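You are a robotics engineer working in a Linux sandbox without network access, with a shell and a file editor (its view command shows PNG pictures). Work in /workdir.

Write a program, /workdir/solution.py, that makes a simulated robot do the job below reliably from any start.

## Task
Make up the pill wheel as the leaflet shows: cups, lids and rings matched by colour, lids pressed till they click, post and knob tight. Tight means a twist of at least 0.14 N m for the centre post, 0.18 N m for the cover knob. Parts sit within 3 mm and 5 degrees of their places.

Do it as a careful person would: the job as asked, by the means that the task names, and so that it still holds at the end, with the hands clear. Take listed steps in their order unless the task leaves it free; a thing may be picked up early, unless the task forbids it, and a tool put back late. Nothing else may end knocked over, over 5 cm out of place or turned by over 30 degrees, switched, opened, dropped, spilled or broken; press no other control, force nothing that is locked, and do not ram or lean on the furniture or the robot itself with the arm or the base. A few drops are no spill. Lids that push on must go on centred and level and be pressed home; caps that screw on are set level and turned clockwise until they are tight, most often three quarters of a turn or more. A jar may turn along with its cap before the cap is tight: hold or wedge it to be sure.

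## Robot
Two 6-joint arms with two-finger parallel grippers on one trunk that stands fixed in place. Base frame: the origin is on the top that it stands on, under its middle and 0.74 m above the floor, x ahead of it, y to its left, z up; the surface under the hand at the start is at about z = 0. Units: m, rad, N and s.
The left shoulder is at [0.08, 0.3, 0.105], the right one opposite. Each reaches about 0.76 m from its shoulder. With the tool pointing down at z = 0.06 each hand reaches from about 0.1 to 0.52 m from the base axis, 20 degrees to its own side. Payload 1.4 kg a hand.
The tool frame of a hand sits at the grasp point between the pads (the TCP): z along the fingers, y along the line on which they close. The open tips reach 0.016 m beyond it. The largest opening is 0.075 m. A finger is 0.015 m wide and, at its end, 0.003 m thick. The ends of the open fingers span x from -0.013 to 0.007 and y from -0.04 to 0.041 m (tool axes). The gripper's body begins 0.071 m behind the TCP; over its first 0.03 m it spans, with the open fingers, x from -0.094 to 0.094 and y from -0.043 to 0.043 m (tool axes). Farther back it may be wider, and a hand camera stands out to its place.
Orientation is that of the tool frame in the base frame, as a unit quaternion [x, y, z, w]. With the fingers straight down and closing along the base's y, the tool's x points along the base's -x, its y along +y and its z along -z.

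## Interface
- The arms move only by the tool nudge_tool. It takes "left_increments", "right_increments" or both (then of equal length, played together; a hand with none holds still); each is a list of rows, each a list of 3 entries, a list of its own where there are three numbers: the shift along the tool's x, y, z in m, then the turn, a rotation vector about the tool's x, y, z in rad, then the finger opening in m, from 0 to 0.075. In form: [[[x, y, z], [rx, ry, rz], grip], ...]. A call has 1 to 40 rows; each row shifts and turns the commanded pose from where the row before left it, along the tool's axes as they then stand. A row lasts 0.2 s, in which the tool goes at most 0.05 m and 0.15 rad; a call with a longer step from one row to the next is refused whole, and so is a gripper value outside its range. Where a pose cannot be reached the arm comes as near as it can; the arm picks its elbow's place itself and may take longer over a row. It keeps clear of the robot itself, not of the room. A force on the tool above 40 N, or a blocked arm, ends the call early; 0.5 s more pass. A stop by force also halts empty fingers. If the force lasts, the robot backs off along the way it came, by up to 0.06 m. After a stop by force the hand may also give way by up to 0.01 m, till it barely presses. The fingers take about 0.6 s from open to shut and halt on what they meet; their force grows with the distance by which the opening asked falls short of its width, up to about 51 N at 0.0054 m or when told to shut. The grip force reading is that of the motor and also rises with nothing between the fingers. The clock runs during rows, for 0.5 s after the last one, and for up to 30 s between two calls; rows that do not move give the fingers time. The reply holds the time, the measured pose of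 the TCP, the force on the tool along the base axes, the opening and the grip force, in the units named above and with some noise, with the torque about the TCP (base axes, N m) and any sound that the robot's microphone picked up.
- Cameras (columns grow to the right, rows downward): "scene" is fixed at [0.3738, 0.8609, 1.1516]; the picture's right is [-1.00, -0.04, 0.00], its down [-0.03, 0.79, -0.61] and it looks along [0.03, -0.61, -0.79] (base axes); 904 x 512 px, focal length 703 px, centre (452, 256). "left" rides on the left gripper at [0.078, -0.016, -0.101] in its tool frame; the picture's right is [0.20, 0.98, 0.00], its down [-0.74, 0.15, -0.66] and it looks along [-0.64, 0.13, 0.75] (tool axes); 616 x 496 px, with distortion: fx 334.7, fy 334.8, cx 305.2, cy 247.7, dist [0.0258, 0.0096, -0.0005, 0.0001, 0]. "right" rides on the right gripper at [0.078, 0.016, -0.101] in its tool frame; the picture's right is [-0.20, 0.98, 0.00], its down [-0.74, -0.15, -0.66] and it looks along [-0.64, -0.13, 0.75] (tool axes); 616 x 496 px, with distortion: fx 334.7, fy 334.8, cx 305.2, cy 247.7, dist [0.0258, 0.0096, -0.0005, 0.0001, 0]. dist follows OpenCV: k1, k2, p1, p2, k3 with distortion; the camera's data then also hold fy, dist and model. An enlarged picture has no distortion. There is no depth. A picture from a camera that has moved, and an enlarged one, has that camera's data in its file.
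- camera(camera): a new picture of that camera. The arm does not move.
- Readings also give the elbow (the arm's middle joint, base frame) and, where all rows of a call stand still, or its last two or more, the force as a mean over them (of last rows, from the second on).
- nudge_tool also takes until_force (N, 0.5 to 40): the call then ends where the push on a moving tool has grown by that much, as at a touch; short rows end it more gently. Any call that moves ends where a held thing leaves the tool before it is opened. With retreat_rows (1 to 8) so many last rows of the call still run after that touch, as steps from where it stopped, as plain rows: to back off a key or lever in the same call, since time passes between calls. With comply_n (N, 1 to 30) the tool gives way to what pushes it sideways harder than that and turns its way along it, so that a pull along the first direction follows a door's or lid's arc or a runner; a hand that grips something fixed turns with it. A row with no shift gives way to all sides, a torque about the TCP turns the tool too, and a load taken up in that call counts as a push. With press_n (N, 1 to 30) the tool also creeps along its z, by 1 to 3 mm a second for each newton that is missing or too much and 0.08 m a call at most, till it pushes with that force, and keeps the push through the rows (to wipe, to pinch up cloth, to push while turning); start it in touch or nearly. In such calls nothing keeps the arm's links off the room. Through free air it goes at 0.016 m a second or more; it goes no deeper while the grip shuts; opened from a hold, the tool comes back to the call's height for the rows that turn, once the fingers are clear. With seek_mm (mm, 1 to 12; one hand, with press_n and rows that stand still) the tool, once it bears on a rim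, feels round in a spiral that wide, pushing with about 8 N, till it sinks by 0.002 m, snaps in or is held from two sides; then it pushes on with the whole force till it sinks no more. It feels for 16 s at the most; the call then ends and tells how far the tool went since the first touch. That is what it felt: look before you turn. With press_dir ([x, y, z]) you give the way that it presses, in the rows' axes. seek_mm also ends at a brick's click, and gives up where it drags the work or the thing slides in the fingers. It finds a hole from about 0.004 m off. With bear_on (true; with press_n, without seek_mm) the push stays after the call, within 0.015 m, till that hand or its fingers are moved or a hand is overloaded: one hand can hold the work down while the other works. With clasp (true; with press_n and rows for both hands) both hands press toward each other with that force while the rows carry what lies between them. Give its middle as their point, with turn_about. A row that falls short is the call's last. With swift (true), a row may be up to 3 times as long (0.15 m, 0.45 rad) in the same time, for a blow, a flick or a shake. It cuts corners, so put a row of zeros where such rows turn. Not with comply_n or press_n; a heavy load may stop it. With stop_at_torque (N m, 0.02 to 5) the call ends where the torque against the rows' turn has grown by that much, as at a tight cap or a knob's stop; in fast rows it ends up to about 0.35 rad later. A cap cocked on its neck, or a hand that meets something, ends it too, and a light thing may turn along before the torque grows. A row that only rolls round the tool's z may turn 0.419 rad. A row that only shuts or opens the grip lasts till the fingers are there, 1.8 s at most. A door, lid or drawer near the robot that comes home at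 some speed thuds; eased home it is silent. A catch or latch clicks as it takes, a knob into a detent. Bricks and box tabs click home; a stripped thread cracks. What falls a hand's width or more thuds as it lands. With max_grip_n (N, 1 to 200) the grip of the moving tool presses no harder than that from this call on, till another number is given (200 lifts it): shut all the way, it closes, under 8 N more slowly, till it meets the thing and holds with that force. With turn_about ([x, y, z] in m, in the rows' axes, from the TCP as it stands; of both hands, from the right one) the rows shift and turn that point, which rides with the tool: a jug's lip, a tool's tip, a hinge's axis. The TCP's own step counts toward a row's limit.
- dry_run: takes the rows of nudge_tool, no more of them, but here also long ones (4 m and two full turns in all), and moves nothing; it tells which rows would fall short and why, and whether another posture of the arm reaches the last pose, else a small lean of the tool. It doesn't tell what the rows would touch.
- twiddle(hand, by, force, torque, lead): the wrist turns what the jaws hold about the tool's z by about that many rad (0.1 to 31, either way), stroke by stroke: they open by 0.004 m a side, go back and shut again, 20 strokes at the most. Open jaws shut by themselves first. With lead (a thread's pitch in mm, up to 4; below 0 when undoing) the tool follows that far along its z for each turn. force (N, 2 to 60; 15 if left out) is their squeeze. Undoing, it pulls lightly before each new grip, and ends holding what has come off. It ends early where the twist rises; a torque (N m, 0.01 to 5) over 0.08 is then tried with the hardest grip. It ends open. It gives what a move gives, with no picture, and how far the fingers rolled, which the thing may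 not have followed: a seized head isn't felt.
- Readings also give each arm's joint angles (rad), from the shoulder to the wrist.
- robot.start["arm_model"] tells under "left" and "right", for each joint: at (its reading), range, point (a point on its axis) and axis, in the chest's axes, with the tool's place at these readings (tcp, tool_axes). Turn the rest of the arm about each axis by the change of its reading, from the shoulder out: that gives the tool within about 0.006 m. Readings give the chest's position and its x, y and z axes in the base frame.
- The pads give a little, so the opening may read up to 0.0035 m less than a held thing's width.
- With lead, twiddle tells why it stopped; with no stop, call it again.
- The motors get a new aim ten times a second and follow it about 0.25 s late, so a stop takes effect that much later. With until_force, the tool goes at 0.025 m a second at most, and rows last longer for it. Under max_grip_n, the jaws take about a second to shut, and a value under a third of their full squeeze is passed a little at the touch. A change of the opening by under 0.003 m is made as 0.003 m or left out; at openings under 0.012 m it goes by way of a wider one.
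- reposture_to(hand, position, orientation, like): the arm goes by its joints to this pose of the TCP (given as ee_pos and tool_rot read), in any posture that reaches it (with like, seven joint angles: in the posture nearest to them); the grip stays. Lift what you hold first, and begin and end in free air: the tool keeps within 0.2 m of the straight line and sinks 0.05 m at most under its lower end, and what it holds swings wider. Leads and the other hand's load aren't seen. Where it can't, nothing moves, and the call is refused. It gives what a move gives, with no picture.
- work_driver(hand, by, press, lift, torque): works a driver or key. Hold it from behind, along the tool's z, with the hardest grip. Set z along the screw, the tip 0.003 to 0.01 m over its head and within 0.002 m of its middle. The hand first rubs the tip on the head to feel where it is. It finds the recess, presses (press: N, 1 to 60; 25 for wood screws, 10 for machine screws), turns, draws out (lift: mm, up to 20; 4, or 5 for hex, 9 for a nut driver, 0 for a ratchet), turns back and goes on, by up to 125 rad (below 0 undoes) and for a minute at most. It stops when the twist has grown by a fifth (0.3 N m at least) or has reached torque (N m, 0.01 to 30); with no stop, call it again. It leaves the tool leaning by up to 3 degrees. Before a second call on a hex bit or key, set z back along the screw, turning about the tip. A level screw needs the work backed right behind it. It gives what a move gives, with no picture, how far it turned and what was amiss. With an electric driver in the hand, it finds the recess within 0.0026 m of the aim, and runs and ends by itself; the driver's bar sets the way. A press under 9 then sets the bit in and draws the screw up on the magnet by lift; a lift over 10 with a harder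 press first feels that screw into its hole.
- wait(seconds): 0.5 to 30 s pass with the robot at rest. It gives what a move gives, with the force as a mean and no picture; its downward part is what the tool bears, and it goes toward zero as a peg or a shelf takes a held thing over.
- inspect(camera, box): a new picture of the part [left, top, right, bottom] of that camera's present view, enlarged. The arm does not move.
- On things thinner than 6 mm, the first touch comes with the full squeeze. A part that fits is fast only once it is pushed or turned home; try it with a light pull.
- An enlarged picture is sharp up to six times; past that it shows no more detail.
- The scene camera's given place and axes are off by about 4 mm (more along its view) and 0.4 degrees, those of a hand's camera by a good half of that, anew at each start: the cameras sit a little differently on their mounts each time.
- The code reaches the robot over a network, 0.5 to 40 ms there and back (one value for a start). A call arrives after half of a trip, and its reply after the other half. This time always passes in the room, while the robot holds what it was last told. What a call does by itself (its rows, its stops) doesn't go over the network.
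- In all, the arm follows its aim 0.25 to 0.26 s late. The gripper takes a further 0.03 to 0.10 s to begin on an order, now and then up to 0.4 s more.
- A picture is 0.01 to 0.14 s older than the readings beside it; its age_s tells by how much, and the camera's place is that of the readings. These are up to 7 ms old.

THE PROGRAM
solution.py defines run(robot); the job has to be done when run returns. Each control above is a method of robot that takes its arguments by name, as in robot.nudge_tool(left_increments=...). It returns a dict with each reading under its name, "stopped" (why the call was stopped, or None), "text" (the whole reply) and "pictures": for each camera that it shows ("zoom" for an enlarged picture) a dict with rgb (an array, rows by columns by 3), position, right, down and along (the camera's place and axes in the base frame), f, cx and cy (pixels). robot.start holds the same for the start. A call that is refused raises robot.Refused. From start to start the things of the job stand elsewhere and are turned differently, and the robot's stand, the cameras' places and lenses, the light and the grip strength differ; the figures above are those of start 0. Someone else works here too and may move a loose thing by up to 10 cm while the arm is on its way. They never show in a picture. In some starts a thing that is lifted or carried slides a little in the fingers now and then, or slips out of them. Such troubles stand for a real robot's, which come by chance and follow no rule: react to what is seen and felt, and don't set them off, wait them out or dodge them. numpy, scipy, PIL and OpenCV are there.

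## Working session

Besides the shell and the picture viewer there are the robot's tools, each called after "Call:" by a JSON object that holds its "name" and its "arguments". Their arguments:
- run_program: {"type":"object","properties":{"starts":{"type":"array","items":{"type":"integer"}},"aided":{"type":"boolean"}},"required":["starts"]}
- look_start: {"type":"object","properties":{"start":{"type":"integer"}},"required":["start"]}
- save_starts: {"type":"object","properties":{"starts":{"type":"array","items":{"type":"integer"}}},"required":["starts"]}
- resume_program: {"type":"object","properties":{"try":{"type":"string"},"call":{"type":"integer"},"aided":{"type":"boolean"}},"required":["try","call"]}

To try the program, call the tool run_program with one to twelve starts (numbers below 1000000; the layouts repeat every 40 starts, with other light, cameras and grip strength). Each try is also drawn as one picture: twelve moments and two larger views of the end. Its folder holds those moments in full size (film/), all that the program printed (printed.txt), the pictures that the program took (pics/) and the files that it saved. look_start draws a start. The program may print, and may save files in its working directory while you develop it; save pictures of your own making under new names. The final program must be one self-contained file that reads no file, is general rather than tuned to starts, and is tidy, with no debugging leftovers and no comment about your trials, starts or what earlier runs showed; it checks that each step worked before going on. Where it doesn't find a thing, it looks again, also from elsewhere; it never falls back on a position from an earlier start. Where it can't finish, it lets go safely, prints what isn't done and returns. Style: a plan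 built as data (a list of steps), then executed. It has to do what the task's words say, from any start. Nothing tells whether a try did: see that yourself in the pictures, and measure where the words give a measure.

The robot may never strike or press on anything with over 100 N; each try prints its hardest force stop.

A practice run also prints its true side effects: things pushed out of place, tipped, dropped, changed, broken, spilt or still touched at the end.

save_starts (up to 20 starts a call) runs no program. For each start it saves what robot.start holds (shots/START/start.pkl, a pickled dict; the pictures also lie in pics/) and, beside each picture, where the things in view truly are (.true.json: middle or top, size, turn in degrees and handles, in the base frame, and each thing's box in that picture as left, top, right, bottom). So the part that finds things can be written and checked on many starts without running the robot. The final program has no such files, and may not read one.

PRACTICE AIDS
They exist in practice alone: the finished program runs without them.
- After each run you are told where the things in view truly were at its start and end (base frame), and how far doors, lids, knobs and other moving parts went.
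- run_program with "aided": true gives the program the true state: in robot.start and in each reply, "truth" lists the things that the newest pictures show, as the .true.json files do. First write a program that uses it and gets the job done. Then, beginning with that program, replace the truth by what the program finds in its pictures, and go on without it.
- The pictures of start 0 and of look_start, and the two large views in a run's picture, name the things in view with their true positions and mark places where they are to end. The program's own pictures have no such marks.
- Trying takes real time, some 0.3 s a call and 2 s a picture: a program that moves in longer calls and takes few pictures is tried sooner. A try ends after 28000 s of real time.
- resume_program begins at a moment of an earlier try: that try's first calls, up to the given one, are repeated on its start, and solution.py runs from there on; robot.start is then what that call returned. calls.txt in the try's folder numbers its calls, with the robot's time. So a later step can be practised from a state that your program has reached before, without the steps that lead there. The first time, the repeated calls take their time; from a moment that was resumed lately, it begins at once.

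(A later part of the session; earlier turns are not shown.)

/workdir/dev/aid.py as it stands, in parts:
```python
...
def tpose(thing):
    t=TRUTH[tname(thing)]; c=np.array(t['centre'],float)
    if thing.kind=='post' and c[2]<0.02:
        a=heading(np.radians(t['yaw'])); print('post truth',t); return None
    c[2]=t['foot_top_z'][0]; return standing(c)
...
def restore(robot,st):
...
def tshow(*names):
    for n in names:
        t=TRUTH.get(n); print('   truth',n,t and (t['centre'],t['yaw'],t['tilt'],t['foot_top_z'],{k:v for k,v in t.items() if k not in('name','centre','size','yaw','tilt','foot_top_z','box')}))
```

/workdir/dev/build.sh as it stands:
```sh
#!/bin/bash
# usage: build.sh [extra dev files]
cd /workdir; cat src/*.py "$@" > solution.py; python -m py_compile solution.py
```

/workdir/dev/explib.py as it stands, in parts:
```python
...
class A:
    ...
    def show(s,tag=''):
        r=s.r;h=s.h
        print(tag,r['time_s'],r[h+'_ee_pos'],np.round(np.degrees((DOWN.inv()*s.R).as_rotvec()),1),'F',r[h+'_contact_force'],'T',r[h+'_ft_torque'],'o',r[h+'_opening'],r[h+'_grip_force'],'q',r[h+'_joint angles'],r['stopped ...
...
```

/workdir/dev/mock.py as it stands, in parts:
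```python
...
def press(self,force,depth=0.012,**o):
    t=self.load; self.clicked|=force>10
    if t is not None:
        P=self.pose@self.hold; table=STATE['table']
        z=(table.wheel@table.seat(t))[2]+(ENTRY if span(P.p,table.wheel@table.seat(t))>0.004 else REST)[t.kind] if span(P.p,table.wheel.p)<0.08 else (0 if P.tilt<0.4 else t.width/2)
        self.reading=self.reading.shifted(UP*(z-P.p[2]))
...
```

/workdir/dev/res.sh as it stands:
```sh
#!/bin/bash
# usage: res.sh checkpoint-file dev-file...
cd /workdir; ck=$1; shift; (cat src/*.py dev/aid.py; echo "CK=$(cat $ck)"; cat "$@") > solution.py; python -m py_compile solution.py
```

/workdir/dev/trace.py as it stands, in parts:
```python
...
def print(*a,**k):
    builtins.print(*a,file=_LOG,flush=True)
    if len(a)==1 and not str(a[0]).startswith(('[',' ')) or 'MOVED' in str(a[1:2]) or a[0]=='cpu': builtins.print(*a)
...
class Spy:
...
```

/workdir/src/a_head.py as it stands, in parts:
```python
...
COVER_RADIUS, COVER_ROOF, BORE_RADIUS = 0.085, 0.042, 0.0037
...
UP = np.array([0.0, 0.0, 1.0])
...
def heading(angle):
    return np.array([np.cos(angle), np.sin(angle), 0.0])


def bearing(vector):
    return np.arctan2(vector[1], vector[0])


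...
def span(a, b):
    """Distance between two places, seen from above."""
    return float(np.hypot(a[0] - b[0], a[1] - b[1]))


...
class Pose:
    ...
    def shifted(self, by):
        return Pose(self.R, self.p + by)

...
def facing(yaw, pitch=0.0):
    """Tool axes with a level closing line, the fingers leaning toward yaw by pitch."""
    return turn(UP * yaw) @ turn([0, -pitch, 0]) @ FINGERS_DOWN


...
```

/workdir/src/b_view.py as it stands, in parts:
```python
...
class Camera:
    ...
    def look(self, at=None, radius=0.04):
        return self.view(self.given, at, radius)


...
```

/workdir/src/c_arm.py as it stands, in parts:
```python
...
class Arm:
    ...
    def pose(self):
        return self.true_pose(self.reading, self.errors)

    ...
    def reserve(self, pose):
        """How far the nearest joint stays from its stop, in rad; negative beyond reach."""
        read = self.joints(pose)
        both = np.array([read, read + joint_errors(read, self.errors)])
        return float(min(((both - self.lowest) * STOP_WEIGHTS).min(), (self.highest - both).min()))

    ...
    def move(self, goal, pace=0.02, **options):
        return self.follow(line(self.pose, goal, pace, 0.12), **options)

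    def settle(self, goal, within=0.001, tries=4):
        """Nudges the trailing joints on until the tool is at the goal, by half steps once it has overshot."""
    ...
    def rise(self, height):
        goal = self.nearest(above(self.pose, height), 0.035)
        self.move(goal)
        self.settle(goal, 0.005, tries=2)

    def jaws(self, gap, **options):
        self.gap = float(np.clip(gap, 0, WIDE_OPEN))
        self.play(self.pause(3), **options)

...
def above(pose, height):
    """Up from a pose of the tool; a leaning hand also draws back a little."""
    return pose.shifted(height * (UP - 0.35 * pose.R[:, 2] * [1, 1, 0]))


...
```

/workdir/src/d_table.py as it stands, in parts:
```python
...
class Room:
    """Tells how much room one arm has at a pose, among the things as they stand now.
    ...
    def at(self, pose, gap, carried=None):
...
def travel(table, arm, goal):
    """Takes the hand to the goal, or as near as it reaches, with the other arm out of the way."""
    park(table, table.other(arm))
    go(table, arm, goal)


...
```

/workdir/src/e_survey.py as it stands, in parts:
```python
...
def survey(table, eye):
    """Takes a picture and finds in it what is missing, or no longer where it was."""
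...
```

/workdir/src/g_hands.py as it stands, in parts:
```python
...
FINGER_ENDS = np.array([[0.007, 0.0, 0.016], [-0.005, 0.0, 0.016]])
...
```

```bash
cd /workdir && cat src/i_plan.py dev/aid.py dev/trace.py dev/x_screw.py; ls runs
```

```text
# ---------------------------------------------------------------- the plan

def look_round(table, _):
    """Draws the arms in, away from the wall, swings them out of the picture, and finds what stands on the table."""
    find_leaflet(table, table.scene.look())
    for arm in table.arms:
        swing, _, *posture = to_polar(arm.root, arm.pose)
        arm.move(from_polar(arm.root, [swing, TUCKED, *posture]), 0.03)
        go(table, arm, from_polar(arm.root, [1.6 * arm.sign, TUCKED, 0.13, 0, 0, 0]))
    find_leaflet(table, table.scene.look())
    for arm in table.arms:
        park(table, arm)
    survey(table, table.scene)
    if table.wheel is None:
        go(table, table.left, from_polar(table.left.root, [0.0, TUCKED, 0.13, 0, 0, 0]))


def calibrate_arm(table, arm):
    survey(table, table.scene)
    places = sorted((thing.middle for thing in landmarks(table)), key=lambda place: span(place, arm.root))
    if not places:
        raise Trouble(f"the {arm.side} arm has nothing to be calibrated on")
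    middle = np.median(places, axis=0) if table.wheel is None else table.wheel.p
    calibrate(table, arm, [middle] if arm is table.left else np.linspace(np.median(places[:6], axis=0), middle, 4))


def find_all(table, _):
    if not search(table, lambda: table.wheel is not None and not table.missing(), table.last_seen):
        raise Trouble("not found: " + ", ".join(map(str, table.missing() or ["the wheel"])))


def free_hand(table, arm):
    """Sets down what the hand still holds, opens it and lifts it."""
    thing = arm.load
    if thing is not None:
        arm.jaws(0)
        if arm.grips(thing):
            arm.rise(0.02)
            set_down(table, arm, standing([0.0, 0.0, 0.0]) if (arm.pose @ arm.hold).tilt < 0.8 else lying(thing, (0.0, 0.0), 0.0))
        else:
            thing.pose, arm.load = arm.pose @ arm.hold, None
            table.lose(thing)
    if arm.opening < 0.04:
        arm.jaws(arm.opening + 2 * RELEASE)
    if arm.pose.p[2] < 0.11:
        arm.rise(0.11 - arm.pose.p[2])


def withdraw(table, arm):
    free_hand(table, arm)
    park(table, arm)


def recover(table):
    """After a mishap: frees the hands, and finds what has gone astray."""
    for arm in table.arms:
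        free_hand(table, arm)
    if table.left.calibrated and (table.wheel is None or table.missing()):
        find_all(table, None)


def carry_out(table, plan):
    """Runs the steps in order, each up to five times; returns those that are not done."""
    for index, (action, subject, aim) in enumerate(plan):
        for attempt in range(5):
            try:
                if attempt and action is not withdraw:
                    recover(table)
                action(table, subject)
                break
            except (Trouble, table.robot.Refused) as trouble:
                print(f"{aim}: {trouble}")
        else:
            return plan[index:]
    return []


def preparation(table):
    return [(look_round, None, "look round"),
            (calibrate_arm, table.left, "calibrate the left arm"),
            (calibrate_arm, table.right, "calibrate the right arm"),
            (find_all, None, "find the parts")]


def assembly(table):
    """The leaflet's steps. Near parts go first, which clears the way to the far ones."""
    def nearest_first(things):
        return sorted(things.values(), key=lambda thing: span(thing.pose.p, table.left.root))

    plan = [(place, table.post, "set the post on"), (screw_tight, table.post, "screw the post tight")]
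    plan += [(place, cup, f"put the {cup} in its ring") for cup in nearest_first(table.cups)]
    for lid in nearest_first(table.lids):
        plan += [(place, lid, f"set the {lid} on"), (press_home, lid, f"press the {lid} home")]
    return plan + [(place, table.cover, "put the cover on"), (place, table.knob, "set the knob on"),
                   (screw_tight, table.knob, "screw the knob tight")]


def run(robot):
    table = Table(robot)
    undone = carry_out(table, preparation(table)) or carry_out(table, assembly(table))
    for arm in table.arms:
        undone += carry_out(table, [(withdraw, arm, f"take the {arm.side} hand away")])
    print("Not done: " + ", ".join(aim for _, _, aim in undone) if undone else "The pill wheel is made up.")
import pickle
np.set_printoptions(precision=2,suppress=True,linewidth=170)
TRUTH={}
def soak(r):
    for t in r.get('truth',[]): TRUTH[t['name']]=t
    return r
def tname(t): return {'cup':t.paint+' pill cup','lid':t.paint+' cup lid','post':'centre post','cover':'clear cover','knob':'cover knob'}[t.kind]
def tpose(thing):
    t=TRUTH[tname(thing)]; c=np.array(t['centre'],float)
    if thing.kind=='post' and c[2]<0.02:
        a=heading(np.radians(t['yaw'])); print('post truth',t); return None
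    c[2]=t['foot_top_z'][0]; return standing(c)
def truth_table(robot,table):
    soak(robot.start); soak(robot.camera(camera='scene'))
    for th in table.things:
        if tname(th) in TRUTH: th.pose=tpose(th)
    table.ground+=[th.pose.p[:2].tolist() for th in table.things if th.pose is not None]
    t=TRUTH['pill wheel base']; table.wheel=standing([*t['centre'][:2],0],np.radians(t['yaw']-90))
    table.leaflet=standing(table.wheel@np.array([-0.22,0.13,0])if False else table.wheel.p+0.23*heading(np.radians(t['yaw']+90))+0.13*heading(np.radians(t['yaw'])),np.radians(t['yaw']-90))
def show(arm,tag=''):
    r=arm.reply; h=arm.side; P=arm.pose
    extra=[l for l in r['text'].split('\n') if not l.startswith(('left_','right_','chest','time_s','left joints','right joints','stopped'))]
    print(f"{tag:14s} t={r['time_s']} p={P.p*1000} tilt={np.degrees(Pose(P.R@FINGERS_DOWN,P.p).tilt):.1f} yaw={np.degrees(bearing(-P.R[:,0])):.0f} F={r[h+'_contact_force']} T={r[h+'_ft_torque']} o={r[h+'_opening']} g={r[h+'_grip_force']}",r['stopped'] or '',extra or '')
class Spy:
    def __init__(s,robot): s._r=robot; s.start=robot.start; s.n=0
    def __getattr__(s,name):
        f=getattr(s._r,name)
        def call(**k):
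            s.n+=1; return soak(f(**k))
        return call
def pose_out(p): return None if p is None else (p.R.tolist(),p.p.tolist())
def pose_in(p): return None if p is None else Pose(np.array(p[0]),np.array(p[1]))
def checkpoint(robot,table,tag):
    st=dict(n=robot.n,ground=[list(map(float,g)) for g in table.ground],wheel=pose_out(table.wheel),leaflet=pose_out(table.leaflet),things=[(pose_out(t.pose),t.fitted) for t in table.things],
      arms=[dict(errors=a.errors.tolist(),cal=a.calibrated,gap=float(a.gap),load=None if a.load is None else table.things.index(a.load),hold=pose_out(a.hold),mount=pose_out(a.mount),shift=a.mount_shift.tolist()) for a in table.arms])
    open(f'ck_{tag}.txt','w').write(repr(st))
def restore(robot,st):
    robot.start=dict(robot.wait(seconds=0.5)); robot.start['pictures']={n:robot.camera(camera=n)['pictures'][n] for n in('scene','left','right')}
    robot.n+=st['n']
    table=Table(robot); table.wheel=pose_in(st['wheel']); table.leaflet=pose_in(st['leaflet'])
    for t,(p,f) in zip(table.things,st['things']): t.pose=pose_in(p); t.fitted=f
    table.ground=st.get('ground') or table.ground+[th.pose.p[:2].tolist() for th in table.things if th.pose is not None]
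    for a,d in zip(table.arms,st['arms']):
        a.errors=np.array(d['errors']); a.calibrated=d['cal']; a.gap=d['gap']; a.load=None if d['load'] is None else table.things[d['load']]; a.hold=pose_in(d['hold']); a.mount=pose_in(d['mount']); a.mount_shift=np.array(d['shift'])
    return table
def tshow(*names):
    for n in names:
        t=TRUTH.get(n); print('   truth',n,t and (t['centre'],t['yaw'],t['tilt'],t['foot_top_z'],{k:v for k,v in t.items() if k not in('name','centre','size','yaw','tilt','foot_top_z','box')}))
import time as _time, traceback
import builtins
_LOG=open('trace.txt','w')
def print(*a,**k):
    builtins.print(*a,file=_LOG,flush=True)
    if len(a)==1 and not str(a[0]).startswith(('[',' ')) or 'MOVED' in str(a[1:2]) or a[0]=='cpu': builtins.print(*a)
SPY=TABLE=None; HELD=set()
_tinit=Table.__init__
def _ti(self,robot):
    global TABLE
    _tinit(self,robot); TABLE=self
Table.__init__=_ti
def _stamp():
    return f"[{SPY.n:4d} {SPY.t:6.1f}s]"
class Spy:
    def __init__(s,robot): s._r=robot; s.start=robot.start; s.n=0; s.t=0; s.Refused=robot.Refused; soak(robot.start)
    def __getattr__(s,name):
        f=getattr(s._r,name)
        def call(**k):
            s.n+=1; r=f(**k)
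            for t in r.get('truth',[]):
                o=TRUTH.get(t['name']); held=TABLE is not None and any(a.load is not None and tname(a.load)==t['name'] for a in TABLE.arms)
                if held: HELD.add(t['name'])
                elif t['name'] in HELD: HELD.discard(t['name'])
                elif o and t['name']!='pill wheel base' and np.linalg.norm(np.subtract(o['centre'],t['centre']))>0.02 and t['centre'][2]<0.035: print(_stamp(),'   MOVED',t['name'],o['centre'],t['centre'],o['yaw'],t['yaw'],t['tilt'])
                elif o and t['name']=='pill wheel base' and np.linalg.norm(np.subtract(o['centre'],t['centre']))>0.02: print(_stamp(),'   MOVED',t['name'],o['centre'],t['centre'])
            soak(r); s.t=r.get('time_s',s.t)
            if r.get('stopped'): print(_stamp(),'   stopped:',r['stopped'])
            for l in r.get('text','').split('\n'):
                if not l.startswith(('left_','right_','chest','time_s','left joints','right joints','stopped')) and name not in('camera','inspect','dry_run') and l: print(_stamp(),'   ',l[:200])
            return r
        return call
def _fmt(a):
    if isinstance(a,Arm): return a.side
    if isinstance(a,Thing): return str(a)
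    if isinstance(a,Pose): return f"P{a.p*1000}t{np.degrees(a.tilt):.0f}"
    if isinstance(a,(Table,Camera)) or callable(a): return ''
    if isinstance(a,tuple): return '('+' '.join(_fmt(x) for x in a)+')'
    if isinstance(a,(float,np.floating)): return f"{a:.4f}"
    return str(a)
_depth=0
def _wrap(name,after=None,quiet=False):
    f=globals()[name]
    def g(*a,**k):
        global _depth
        if not quiet: print(_stamp(),' '*_depth+name,*[x for x in map(_fmt,a) if x])
        _depth+=1
        try: r=f(*a,**k)
        finally: _depth-=1
        if after:
            try: after(r,*a)
            except Exception as e: print(_stamp(),'trace error',name,repr(e))
        return r
    g.__name__=name; globals()[name]=g
def _off(thing):
    t=TRUTH.get(tname(thing))
    if t is None or thing.pose is None: return f"{thing}: {'None' if thing.pose is None else thing.pose.p*1000} truth {t and t['centre']}"
    c=np.array(t['centre']); mid=thing.pose@(UP*BULK[thing.kind][-1][2]/2)
    return f"{thing}: off {(mid-c)*1000} tilt {np.degrees(thing.pose.tilt):.0f}/{t['tilt']}"
def _say(*a): print(_stamp(),' '*_depth+'  ->',*a)
def _report(r,table,*a):
    w=TRUTH.get('pill wheel base')
    _say('wheel',table.wheel and (table.wheel.p*1000,round(np.degrees(bearing(table.wheel.R[:,0])))),w and (w['centre'],w['yaw']-90),'leaflet',table.leaflet and (table.leaflet.p*1000,round(np.degrees(bearing(table.leaflet.R[:,0])))))
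    for t in table.things: print('      ',_off(t))
_wrap('look_round',_report); _wrap('find_all',lambda r,table,*a:(_say('missing',table.missing())))
_wrap('calibrate',lambda r,table,arm,*a:_say(arm.errors*1000,arm.mount_shift*1000))
_wrap('solve_errors',lambda r,arm,rec:_say('scatter %.2f'%(r*1000),len(rec[-1][1])),True)
_wrap('examine_post',lambda r,table:_say(_off(table.post),np.degrees(bearing(table.post.pose.R[:,2])),TRUTH.get('centre post',{}).get('yaw')))
_wrap('take',lambda r,table,arm,th,way:_say(_off(th),'open',arm.opening,'seen',arm.hold_as_seen is not None and (arm.hold_as_seen.p-arm.hold.p)*1000))
_wrap('set_down',lambda r,table,arm,att:None)
_wrap('let_go',lambda r,arm,l:None,True)
_wrap('set_on')
_wrap('touch',lambda r,table,yaw,aside:_say('touch',table.left.load,np.array(aside)*1000,'at',table.left.pose.R.T@((table.left.pose@table.left.hold).p-table.wheel@table.seat(table.left.load))*[1000,1000,-1000]),True)
_wrap('passable',lambda r,table,arm,goal,*a:None if r else _say('barred',arm.side,goal.p*1000,round(np.degrees(bearing(-goal.R[:,0]))),round(180-np.degrees(goal.tilt))),True)
_press=Arm.press
def _p(self,force,*a):
    p=self.pose; _press(self,force,*a)
    if force>10: _say('press',force,'moved',(p.inverse()@self.pose).p*1000,'F',self.reply['left_contact_force'],'yaw',round(np.degrees(bearing(-p.R[:,0]))))
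Arm.press=_p
_wrap('check_hold',lambda r,arm:None if r else _say('hold bad'),True)
_wrap('track_wheel',lambda r,table,arm:None if r else _say('track failed'),True)
_wrap('height_on_axis',lambda r,table,th:_say('height',r and round(r*1000,1),'truth',[TRUTH.get(tname(th),{}).get(k) for k in('foot_top_z','tilt')]),True)
for _n in ('refind_wheel','search','recover','press_home','screw_tight'): _wrap(_n)
_wrap('place',lambda r,table,th:checkpoint(SPY,table,str(th).replace(' ','_')))
_pin=pinpoint
def pinpoint(view,thing,guess,hidden_by=()):
    pose,share=_pin(view,thing,guess,hidden_by)
    if __import__('sys')._getframe(1).f_code.co_name=='take':
        top=SHAPES[thing.kind][-1][1]
        inner=view.project(pose@rims(((0.004,top),(0.007,top),(0.01,top)))); rim=view.project(pose@rims(((0.0142,top),)))
        _say('pin',thing,'shift',(pose.p-guess.p)*1000,'share %.2f'%share,'hollow %.2f'%(np.median(sample(view.val,inner))/np.median(sample(view.val,rim))))
    return pose,share
_move=Arm.move; ERR=[]
def _m(self,goal,*a,**o):
    r=_move(self,goal,*a,**o); ERR.append(np.round((self.pose.inverse()@goal).p*1000).astype(int).tolist()); return r
Arm.move=_m
_lower=lower_onto
def lower_onto(arm,thing,goal):
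    ERR.clear()
    try: _lower(arm,thing,goal)
    finally: _say('lower gap %.0f res %.2f'%((arm.gap-thing.width)*500,arm.reserve(goal)),str(ERR).replace(' ',''))
_follow=Arm.follow
def _f(self,path,**o):
    z=self.pose.p[2]; r=_follow(self,path,**o)
    if 'stop_at_torque' in o: _say('stroke z %.1f -> %.1f'%((z-TABLE.wheel.p[2])*1000,(self.pose.p[2]-TABLE.wheel.p[2])*1000),'off %.1f'%(span(self.pose.p,TABLE.wheel.p)*1000),'wheel %.1f'%np.degrees(bearing(TABLE.wheel.R[:,0])),self.reply['left_ft_torque'][2],self.reply['left_contact_force'],self.opening,r)
    return r
Arm.follow=_f
FITS=[]; _fit=fit; _vinit=View.__init__
def _vi(self,*a):
    _vinit(self,*a); self.n=SPY.n if SPY else 0; self.g=a[1:]
View.__init__=_vi
def fit(view,solids,guess,slack,sway,hidden_by=()):
    r=_fit(view,solids,guess,slack,sway,hidden_by); fr=__import__('sys')._getframe(1); who=[]
    while fr is not None and len(who)<4:
        if fr.f_code.co_name not in('g','<genexpr>','<lambda>') and fr.f_code.co_name not in who: who.append(fr.f_code.co_name)
        fr=fr.f_back
    FITS.append(dict(n=view.n,who=who,share=float(r[1]),cam=pose_out(view.pose),gains=view.g,guess=pose_out(guess),pose=pose_out(r[0]),slack=slack,sway=sway,hidden=list(hidden_by),solids=[(p,SOL.setdefault(q.tobytes(),q)) for p,q in solids]))
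    return r
SOL={}
_run=run
def run(robot):
    global SPY
    SPY=Spy(robot); t0=_time.process_time()
    try: _run(SPY)
    except Exception: traceback.print_exc(file=__import__('sys').stdout)
    pickle.dump(FITS,open('fits.pkl','wb'))
    print('cpu',round(_time.process_time()-t0),'calls',SPY.n,'time',SPY.t)
_follow=Arm.follow
def _f(self,path,**o):
    z=self.pose.p[2]; r=_follow(self,path,**o)
    if 'stop_at_torque' in o:
        out=heading(bearing(T.wheel.p-self.root)); print('z %.1f -> %.1f'%((z-T.wheel.p[2])*1000,(self.pose.p[2]-T.wheel.p[2])*1000),'off %.1f'%(span(self.pose.p,T.wheel.p)*1000),'wheel %.1f'%np.degrees(bearing(T.wheel.R[:,0])),T.wheel.p[:2]*1000,'lean out %.3f side %.3f'%(self.pose.R[:,2]@out,self.pose.R[:,2]@np.cross(UP,out)),r)
    return r
Arm.follow=_f
def run(robot):
    global T
    robot=Spy(robot); T=table=restore(robot,CK); screw_tight(table,table.post); print(height_on_axis(table,table.post))
034_start10
034_start1022
034_start1023
034_start1026
034_start1047
034_start1071
034_start1074
034_start16
035_start1022
035_start1023
035_start1071
035_start2000
035_start2001
035_start2002
035_start2004
035_start2005
035_start2006
035_start2008
035_start2009
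035_start2012
036_start0
037_start2000
038_start2009
039_start2011
039_start2013
039_start2015
039_start2017
039_start2018
039_start2020
039_start2021
039_start2024
039_start2025
039_start2027
039_start2028
039_start2029
040_start3003
040_start3007
040_start3014
040_start3019
040_start3030
040_start3033
040_start3034
040_start3035
040_start3036
040_start3037
040_start3038
040_start3039
041_start3003
041_start3007
041_start3030
041_start3036
041_start3039
```

```bash
cd /workdir && dev/build.sh && cat dev/mock.py | head -120; (time OMP_NUM_THREADS=1 python dev/mock.py plain 3 39 25) 2>&1 | tail -30
```

```text
import sys,time,io,contextlib
import glob,json,pickle
exec(''.join(open(f).read() for f in sorted(glob.glob('/workdir/src/*.py'))))
np.set_printoptions(precision=2,suppress=True,linewidth=170)
LAY=pickle.load(open('/workdir/dev/layouts.pkl','rb'))
class R:
    Refused=RuntimeError
    def dry_run(s,**k): STATE['dry']=STATE.get('dry',0)+1; assert 0<len(list(k.values())[0])<=40; return {'text':''}
    def __init__(s,n): s.start=pickle.load(open(f'/workdir/shots/{n}/start.pkl','rb'))
LOG=[]; STATE={}
def play(self,rows,**o):
    table=STATE['table']; room=Room(table,self,right_now=True) if len(rows)>6 and STATE.get('go') else None
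    for sh,rv,g in rows:
        self.reading=self.reading@Pose(turn(rv),np.array(sh))
        if self.reserve(self.pose)<0.005: STATE['limit']=STATE.get('limit',0)+1
        if room is not None:
            c=room.at(self.pose,self.gap,None if self.load is None else self.hold@self.load.shell); STATE['clear']=min(STATE.get('clear',1),c)
        if self.load is not None and self.load.kind=='cup': STATE['tilt']=max(STATE.get('tilt',0),(self.pose@self.hold).tilt)
    STATE['rows']=STATE.get('rows',0)+len(rows); self.opening=self.gap
    return 'stop_at_torque' in o
Arm.play=play; Arm.grips=lambda s,t:True; Arm.look=lambda s,*a,**k:None
def press(self,force,depth=0.012,**o):
    t=self.load; self.clicked|=force>10
    if t is not None:
        P=self.pose@self.hold; table=STATE['table']
        z=(table.wheel@table.seat(t))[2]+(ENTRY if span(P.p,table.wheel@table.seat(t))>0.004 else REST)[t.kind] if span(P.p,table.wheel.p)<0.08 else (0 if P.tilt<0.4 else t.width/2)
        self.reading=self.reading.shifted(UP*(z-P.p[2]))
Arm.press=press
pinpoint=lambda v,t,g,h=():(g,1.0); seen_in_hand=lambda a:None; track_wheel=lambda t,a:True; examine_post=lambda t:None; survey=lambda t,e:None
find_leaflet=lambda *a:None; height_on_axis=lambda table,t:STATE.get('h',0.0); check_seat=lambda *a:None
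_take=take
def take(table,arm,thing,way):
    r=Room(table,arm,thing,thing.pose); g=grasp_pose(thing,thing.pose,*way)
    LOG.append(f"{thing.paint[:3]}{thing.kind[:3]}:{arm.side[0]}{np.degrees(way[1]):.0f}/{r.at(g,thing.width+2*LEEWAY)*1000:.0f}"); _take(table,arm,thing,way)
_go=go
def go(table,arm,goal):
    STATE['go']=True
    try: _go(table,arm,goal)
    finally: STATE['go']=False
def build(n,seed=None):
    L=LAY[n]; table=Table(R(n)); STATE.clear(); STATE['table']=table; LOG.clear()
    table.wheel=standing(*L['wheel']); table.leaflet=standing(*L['leaflet'])
    for t in table.things:
        p,a=L[str(t)]; t.pose=standing(p) if a is None else lying(t,p,a); table.ground.append(list(p[:2]))
    for a in table.arms: a.calibrated=True
    return table
def shove(table,rng,which):
    for _ in range(200):
        d=rng.uniform(0.05,0.1)*heading(rng.uniform(0,7)); t=None if which=='wheel' else which
        p=(table.wheel.p if t is None else t.middle)+d; rad=0.1 if t is None else t.radius
        w=table.wheel
        if t is None: table.wheel=None
        P=table.pillars(without=t); table.wheel=w
        if (np.linalg.norm(P[:,:2]-p[:2],axis=1)-P[:,2]).min()>rad+0.01 and table.gap_to_leaflet(np.array([[p[0],p[1],0,rad]]))>0.01 and span(p,table.left.root)<0.75:
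            if t is None: table.wheel=w.shifted(d)
            else: t.pose=t.pose.shifted(d)
            return d
def one(arg):
    n,mode=arg; t0=time.time(); table=build(n); rng=np.random.default_rng(n+1000*len(mode)); out=io.StringIO()
    if mode.startswith('wheel'): shove(table,rng,'wheel')
    with contextlib.redirect_stdout(out):
        try:
            table.scene.look=lambda:None; look_round(table,None); LOG.append('start:x0/%.0f'%(STATE['clear']*1000))
            undone=carry_out(table,assembly(table))
        except Trouble as e: print('EXC',e); undone=[1]
    msgs=sorted(set(l for l in out.getvalue().split('\n') if l and 'height' not in l))
    hard=[l for l in LOG if int(l.split('/')[1])<9 or abs(int(l.split(':')[1][1:].split('/')[0]))>45]
    return f"{n:2d} {'FAIL' if undone else 'ok  '} r={span(table.wheel.p,table.left.root):.2f} takes={len(LOG)} rows={STATE['rows']} dry={STATE.get('dry')} clear={STATE.get('clear',1)*1000:.0f} tilt={np.degrees(STATE.get('tilt',0)):.0f} lim={STATE.get('limit',0)} {time.time()-t0:.0f}s {' '.join(hard)} {msgs or ''}"
if __name__=='__main__':
    from multiprocessing import Pool
    mode=sys.argv[1]; ns=[int(a) for a in sys.argv[2:]] or range(40)
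    with Pool(2) as p:
        for l in p.imap(one,[(n,mode) for n in ns]): print(l,flush=True)
 3 ok   r=0.34 takes=27 rows=2799 dry=133 clear=-1 tilt=11 lim=0 64s blulid:r-14/8 
39 ok   r=0.35 takes=27 rows=2271 dry=127 clear=16 tilt=7 lim=0 42s yelcup:l46/27 clecov:l70/20 
25 ok   r=0.40 takes=24 rows=1928 dry=111 clear=16 tilt=11 lim=0 20s yelcup:l58/14 grecup:l58/14 clecov:l72/13 

real	1m4.034s
user	2m4.095s
sys	0m0.214s
```

```bash
cd /workdir && grep -n "cover" runs/041_start3039/trace.txt | head -40; tail -60 runs/041_start3039/trace.txt | cut -c1-220; ls runs/041_start3039
```

```text
18:       cover: off [-0.97 -1.83 -0.59] tilt 0/0
105:[ 444  563.8s] recover
122:[ 570  673.8s] recover
210:[ 938 1022.1s] recover
221:[ 982 1065.2s] recover
313:[1325 1421.6s] place cover
314:[1327 1421.6s]  take left cover (-0.3563 1.2500 0.0090)
315:[1330 1426.1s]     -> pin cover shift [1.87 3.05 2.65] share 0.73 hollow 0.99
317:put the cover on: the fingers missed the cover
318:[1333 1432.2s] recover
322:[1337 1434.6s] place cover
323:[1339 1434.6s]  take left cover (-0.3551 1.2200 0.0070)
324:[1342 1437.6s]     -> pin cover shift [20.45 -2.15  2.86] share 0.58 hollow 1.27
325:put the cover on: the cover has to be taken another way
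326:[1342 1437.6s] recover
327:[1343 1439.2s] place cover
328:put the cover on: no hand can take the cover
329:[1344 1439.2s] recover
330:[1344 1439.2s] place cover
331:put the cover on: no hand can take the cover
332:[1345 1439.2s] recover
333:[1345 1439.2s] place cover
334:put the cover on: no hand can take the cover
335:Not done: put the cover on, set the knob on, screw the knob tight
[1187 1259.5s] place orange lid
[1191 1268.7s]  take right orange lid (6.6725 0.0000 0.0000)
[1194 1275.9s]     -> pin orange lid shift [-0.32  0.89  0.57] share 0.92 hollow 0.95
[1198 1279.8s]     -> lower gap 10 res 0.64 [[-1,1,0],[0,1,0],[1,1,0],[0,0,0]]
[1201 1283.5s]    -> orange lid: off [ -0.27  -4.81 -15.57] tilt 0/0 open 0.0353 seen [-0.27  0.7   0.16]
[1201 1283.5s]  set_down right P[0. 0. 0.]t0
[1211 1301.6s]  take left orange lid (-1.2803 0.0000 0.0000)
[1215 1312.8s]     -> pin orange lid shift [-0.42  0.8   2.1 ] share 1.00 hollow 0.98
[1220 1317.6s]     -> lower gap 10 res 0.27 [[-1,-1,-3],[2,-1,1],[-1,0,-2],[1,0,4],[0,0,0]]
[1223 1321.5s]    -> orange lid: off [ -0.94  -2.91 -12.4 ] tilt 0/0 open 0.035 seen [-0.11 -0.16 -0.01]
[1223 1321.5s]  set_on orange lid
[1234 1331.6s]     -> touch orange lid [0.6 0. ] at [0.73 0.22 1.23]
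[1239 1335.2s]    -> height 1.0 truth [[0.037, 0.048], 0]
[1239 1335.2s] press_home orange lid
[1239 1335.2s]  place orange lid
[1247 1344.6s]     heard: snap
[1247 1344.6s]    -> press 16 moved [0.49 1.48 8.92] F [-2.6, 1.4, 13.2] yaw -30
[1252 1348.3s]    -> height 0.3 truth [[0.036, 0.047], 0]
[1252 1348.3s] place green lid
[1254 1348.3s]  take left green lid (4.1729 0.7000 0.0000)
[1257 1355.2s]     -> pin green lid shift [-1.42  0.8   4.36] share 1.00 hollow 1.02
[1265 1362.7s]     -> lower gap 10 res 0.34 [[2,-1,5],[0,0,1],[2,0,1],[-3,0,-2],[-1,1,2],[1,-1,-1],[0,1,-1],[0,0,-1]]
[1269 1367.3s]    -> green lid: off [ -1.64  -5.49 -17.09] tilt 0/0 open 0.0353 seen [-0.25 -0.16  0.28]
[1269 1367.3s]  set_down left P[0. 0. 0.]t0
[1278 1377.9s]  take left green lid (-1.4262 0.0000 0.0000)
[1281 1380.8s]     -> pin green lid shift [0.82 1.61 2.23] share 1.00 hollow 1.01
[1288 1387.5s]     -> lower gap 10 res 0.22 [[-1,1,-1],[-1,0,1],[1,1,1],[-1,0,-2],[-1,0,-2],[1,0,-2],[0,-1,-1]]
[1291 1391.2s]    -> green lid: off [ -0.98  -2.39 -16.27] tilt 0/0 open 0.0353 seen [ 0.18 -0.21 -0.54]
[1291 1391.2s]  set_on green lid
[1308 1405.8s]     -> touch green lid [0.6 0. ] at [ 0.82 -0.22  0.85]
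[1312 1408.5s]    -> height 0.3 truth [[0.037, 0.048], 0]
[1312 1408.5s] press_home green lid
[1312 1408.5s]  place green lid
[1320 1417.9s]     heard: snap
[1320 1417.9s]    -> press 16 moved [ 1.38 -0.1   9.69] F [3.2, -1.5, 13.0] yaw -30
[1325 1421.6s]    -> height 0.4 truth [[0.036, 0.047], 0]
[1325 1421.6s] place cover
[1327 1421.6s]  take left cover (-0.3563 1.2500 0.0090)
[1330 1426.1s]     -> pin cover shift [1.87 3.05 2.65] share 0.73 hollow 0.99
[1332 1429.1s]     -> lower gap 10 res 0.14 [[-3,1,-1],[1,0,0]]
put the cover on: the fingers missed the cover
[1333 1432.2s] recover
[1335 1434.6s]  find_all None
[1335 1434.6s]   search [0.75 0.05 0.  ]
[1337 1434.6s]    -> missing []
[1337 1434.6s] place cover
[1339 1434.6s]  take left cover (-0.3551 1.2200 0.0070)
[1342 1437.6s]     -> pin cover shift [20.45 -2.15  2.86] share 0.58 hollow 1.27
put the cover on: the cover has to be taken another way
[1342 1437.6s] recover
[1343 1439.2s] place cover
put the cover on: no hand can take the cover
[1344 1439.2s] recover
[1344 1439.2s] place cover
put the cover on: no hand can take the cover
[1345 1439.2s] recover
[1345 1439.2s] place cover
put the cover on: no hand can take the cover
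Not done: put the cover on, set the knob on, screw the knob tight
cpu 110 calls 1348 time 1450.2
calls.txt
ck_blue_cup.txt
ck_blue_lid.txt
ck_green_cup.txt
ck_green_lid.txt
ck_orange_cup.txt
ck_orange_lid.txt
ck_pink_cup.txt
ck_pink_lid.txt
ck_post.txt
ck_purple_cup.txt
ck_purple_lid.txt
ck_red_cup.txt
ck_red_lid.txt
ck_yellow_cup.txt
ck_yellow_lid.txt
film
film.png
fits.pkl
pics
printed.txt
solution.py
trace.txt
```

```bash
cd /workdir && cat dev/ms.py; ls runs/041_start3039/pics | tail -12; python dev/ms.py 3 041_start3039:1326-1342
```

```text
import sys; sys.path.insert(0,'/workdir/dev')
from sh import *
ims=[]
for a in sys.argv[2:]:
    run,_,cs=a.partition(':'); P=pics(run+'/' if False else run)
    for c in cs.split(','):
        lo,_,hi=c.partition('-')
        for n in sorted(P):
            if int(lo.rstrip('z'))<=n<=int((hi or lo).rstrip('z')) and (not c.endswith('z') or 'zoom' in P[n]):
                im=np.array(Image.open(P[n]).convert('RGB')); k=616/im.shape[1]; im=cv2.resize(im,None,fx=k,fy=k,interpolation=cv2.INTER_AREA)[:496]
                im=np.vstack([im,np.zeros((496-len(im),616,3),np.uint8)]); cv2.putText(im,f"{run[9:]}:{n}",(8,28),0,0.9,(255,0,0),2); ims.append(im)
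cols=int(sys.argv[1]); ims+=[ims[0]*0]*(-len(ims)%cols)
S=np.vstack([np.hstack(ims[i:i+cols]) for i in range(0,len(ims),cols)])
if S.shape[1]>1400: k=1400/S.shape[1]; S=cv2.resize(S,None,fx=k,fy=k,interpolation=cv2.INTER_AREA)
Image.fromarray(S).save('/workdir/view/a.png')
974_zoom.json
974_zoom.png
977_left.json
977_left.png
981_left.json
981_left.png
983_zoom.json
983_zoom.png
995_scene.json
995_scene.png
999_zoom.json
999_zoom.png
```

View /workdir/view/a.png

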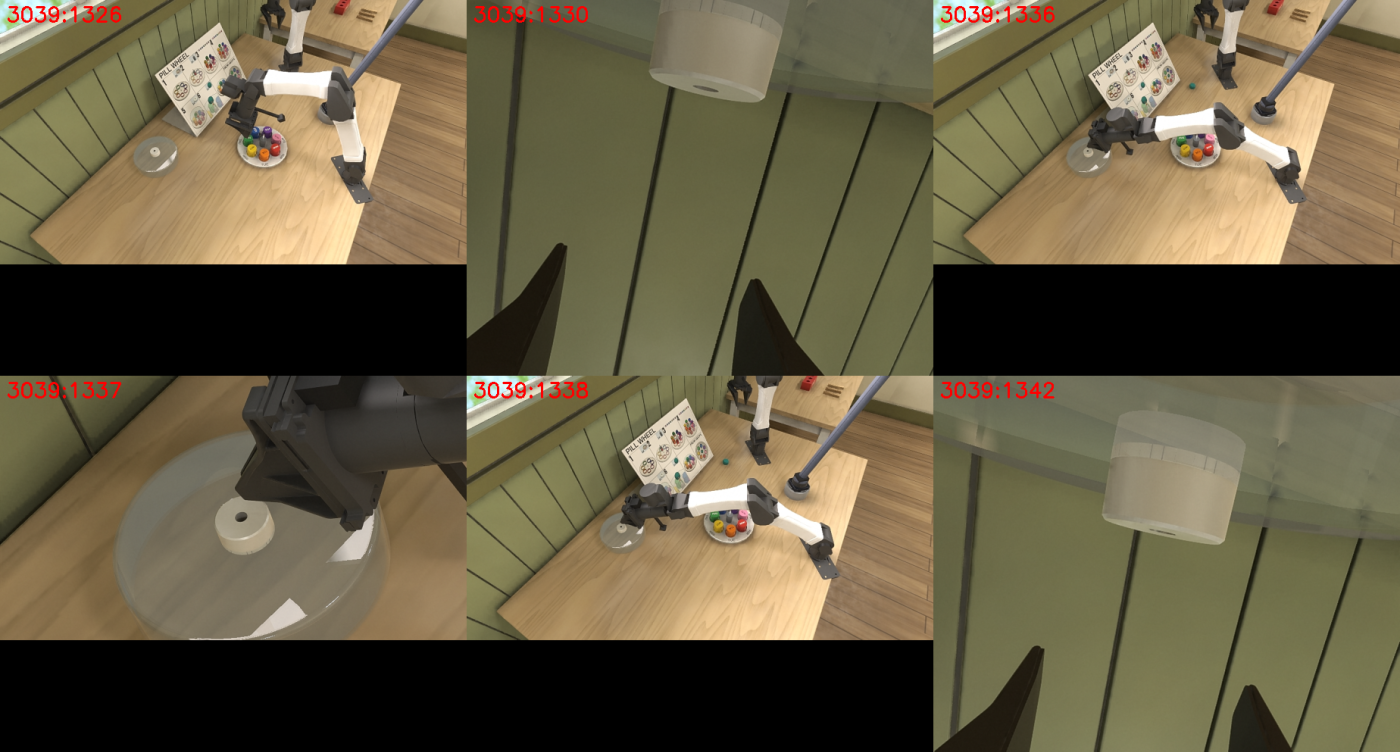

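```bash
cd /workdir && cat > dev/x_drag.py <<'EOF'
def run(robot):
    robot=Spy(robot); table=restore(robot,CK); arm=table.left; cover=table.cover
    arm.gap=0.05
    survey(table,table.scene); tshow('clear cover'); print(cover.pose.p, span(cover.pose.p,arm.root))
    for gap,force in ((0.03,2),(0.0,2),(0.03,5)):
        arm.jaws(gap,max_grip_n=10)
        out=heading(bearing(cover.pose.p-arm.root))
        spot=cover.pose.p+UP*COVER_ROOF-0.06*out
        room=Room(table,arm,cover)
        for pitch in np.arange(0.2,1.2,0.05):
            axes=facing(bearing(out),pitch); pose=Pose(axes,spot-axes@FINGER_ENDS[0])
            if arm.reserve(pose)>0.1: break
        print('pitch',pitch,'room',room.at(pose,gap))
        travel(table,arm,above(pose,0.03)); show(arm,'over')
        arm.settle(above(pose,0.01),0.002); show(arm,'near')
        arm.press(force); show(arm,'pressed'); arm.look()
        arm.move(arm.pose.shifted(-0.06*out),0.006,press_n=force,press_dir=(arm.pose.R.T@-UP).tolist()); show(arm,'dragged'); arm.look()
        arm.rise(0.04)
        table.scene.look(); tshow('clear cover')
        cover.pose=tpose(cover); print(span(cover.pose.p,arm.root))
EOF
dev/res.sh runs/041_start3039/ck_green_lid.txt dev/x_drag.py; sed -n 1320,1328p runs/041_start3039/calls.txt | cut -c1-150
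```

```text
1320 1417.9 s nudge_tool
1321 1419.0 s nudge_tool
1322 1420.1 s nudge_tool
1323 1421.6 s nudge_tool
1324 1421.6 s camera
1325 1421.9 s inspect
1326 1421.9 s camera
1327 1423.0 s dry_run
1328 1423.0 s dry_run
```

Call:
{"name": "resume_program", "arguments": {"try": "041_start3039", "call": 1325, "aided": true}}

```text
start 3039: the program ran to its end; ended at 1463 s after 40 calls; force stops 0; side effects: none; picture: runs/042_start3039/film.png
truly, at the start (base frame, m): pill wheel base middle [0.336, 0.09, 0.013], turned -135.0 degrees; red pill cup middle [0.531, 0.057, 0.014], turned -46.0 degrees; orange pill cup middle [0.489, 0.178, 0.014], turned -32.0 degrees; yellow pill cup middle [0.692, 0.209, 0.014], turned 25.0 degrees; green pill cup middle [0.587, 0.344, 0.014], turned -35.0 degrees; blue pill cup middle [0.282, 0.247, 0.014], turned 103.0 degrees; purple pill cup middle [0.465, 0.247, 0.014], turned 169.0 degrees; pink pill cup middle [0.411, 0.369, 0.014], turned -86.0 degrees; clear cover middle [0.751, 0.045, 0.029], turned -43.0 degrees; red cup lid middle [0.072, -0.099, 0.006], turned 124.0 degrees; orange cup lid middle [0.218, -0.197, 0.006], turned -73.0 degrees; green cup lid middle [0.147, -0.238, 0.006], turned -91.0 degrees; blue cup lid middle [0.016, -0.152, 0.006], turned 151.0 degrees; pink cup lid middle [0.258, -0.09, 0.006], turned 111.0 degrees; centre post middle [0.395, -0.106, 0.013], turned -26.0 degrees; cover knob middle [0.244, -0.257, 0.009], turned 65.0 degrees
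truly, at the end (base frame, m): pill wheel base middle [0.339, 0.088, 0.013], turned -140.0 degrees; red pill cup middle [0.302, 0.132, 0.028], turned -6.0 degrees; orange pill cup middle [0.351, 0.144, 0.028], turned -93.0 degrees; yellow pill cup middle [0.391, 0.114, 0.028], turned 25.0 degrees; green pill cup middle [0.392, 0.063, 0.028], turned -66.0 degrees; blue pill cup middle [0.354, 0.031, 0.028], turned 72.0 degrees; purple pill cup middle [0.304, 0.042, 0.028], turned 139.0 degrees; pink pill cup middle [0.281, 0.086, 0.028], turned -107.0 degrees; clear cover middle [0.752, 0.045, 0.029], turned -43.0 degrees; red cup lid middle [0.302, 0.132, 0.042], turned -166.0 degrees; orange cup lid middle [0.351, 0.144, 0.042], turned 16.0 degrees; yellow cup lid middle [0.391, 0.114, 0.042], turned 27.0 degrees; green cup lid middle [0.392, 0.063, 0.042], turned -1.0 degrees; blue cup lid middle [0.354, 0.031, 0.042], turned 101.0 degrees; purple cup lid middle [0.304, 0.042, 0.042], turned -174.0 degrees; pink cup lid middle [0.281, 0.086, 0.042], turned 120.0 degrees
   truth clear cover ([0.751, 0.045, 0.029], -43.0, 0, [0.0, 0.057], {})
[ 0.75  0.04 -0.  ] 0.7362719048814583
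pitch 0.9499999999999997 room 0.10054272716886888
over           t=1428.2 p=[674.13  70.69  91.98] tilt=54.6 yaw=-20 F=[-9.4, 3.6, -0.8] T=[0.02, 0.02, 0.06] o=0.0312 g=0.1  
near           t=1432.0 p=[683.45  68.1   67.23] tilt=54.6 yaw=-20 F=[11.9, -4.6, 0.6] T=[0.0, 0.07, 0.05] o=0.0312 g=0.0  
pressed        t=1434.1 p=[688.    66.71  59.89] tilt=56.6 yaw=-21 F=[14.7, -5.6, 1.8] T=[0.04, 0.13, 0.01] o=0.0312 g=0.0  
dragged        t=1437.1 p=[629.28  91.38  21.86] tilt=55.0 yaw=-20 F=[4.2, -1.5, 1.8] T=[0.18, 0.69, 0.07] o=0.0312 g=0.1  
   truth clear cover ([0.751, 0.045, 0.029], -43.0, 0, [0.0, 0.057], {})
0.7365500661869497
pitch 0.9499999999999997 room 0.10189388486456148
over           t=1443.0 p=[678.21  72.61  96.53] tilt=55.0 yaw=-21 F=[-3.4, 1.0, -0.8] T=[-0.01, 0.0, -0.02] o=0.0 g=29.7  
near           t=1444.1 p=[684.16  69.27  68.86] tilt=54.9 yaw=-20 F=[0.5, 0.9, 0.6] T=[0.06, 0.08, -0.01] o=0.0 g=29.5  
pressed        t=1446.2 p=[690.82  67.46  59.12] tilt=57.2 yaw=-20 F=[4.1, -1.0, 1.3] T=[-0.01, -0.03, 0.0] o=0.0 g=29.2  
dragged        t=1448.9 p=[631.16  90.19  22.65] tilt=55.5 yaw=-20 F=[1.2, 0.5, 1.6] T=[0.23, 0.62, -0.03] o=0.0 g=29.4  
   truth clear cover ([0.752, 0.045, 0.029], -43.0, 0, [0.0, 0.057], {})
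0.7374883049920181
pitch 0.9499999999999997 room 0.10222306148963291
over           t=1454.3 p=[679.97  71.54  95.31] tilt=55.4 yaw=-20 F=[-7.2, 3.0, -0.9] T=[0.0, -0.03, 0.0] o=0.03 g=0.1  
near           t=1455.4 p=[684.3   70.22  67.48] tilt=54.3 yaw=-20 F=[-4.6, 1.2, -0.7] T=[0.02, -0.04, -0.01] o=0.03 g=0.1  
pressed        t=1457.5 p=[691.97  68.28  59.45] tilt=57.0 yaw=-20 F=[4.0, -1.1, 2.4] T=[0.02, 0.02, 0.05] o=0.03 g=0.0  
dragged        t=1460.3 p=[633.61  91.21  24.02] tilt=55.8 yaw=-20 F=[8.2, -3.3, 3.8] T=[0.19, 0.82, -0.03] o=0.03 g=0.0  
   truth clear cover ([0.752, 0.045, 0.029], -43.0, 0, [0.0, 0.057], {})
0.7374883049920181
```

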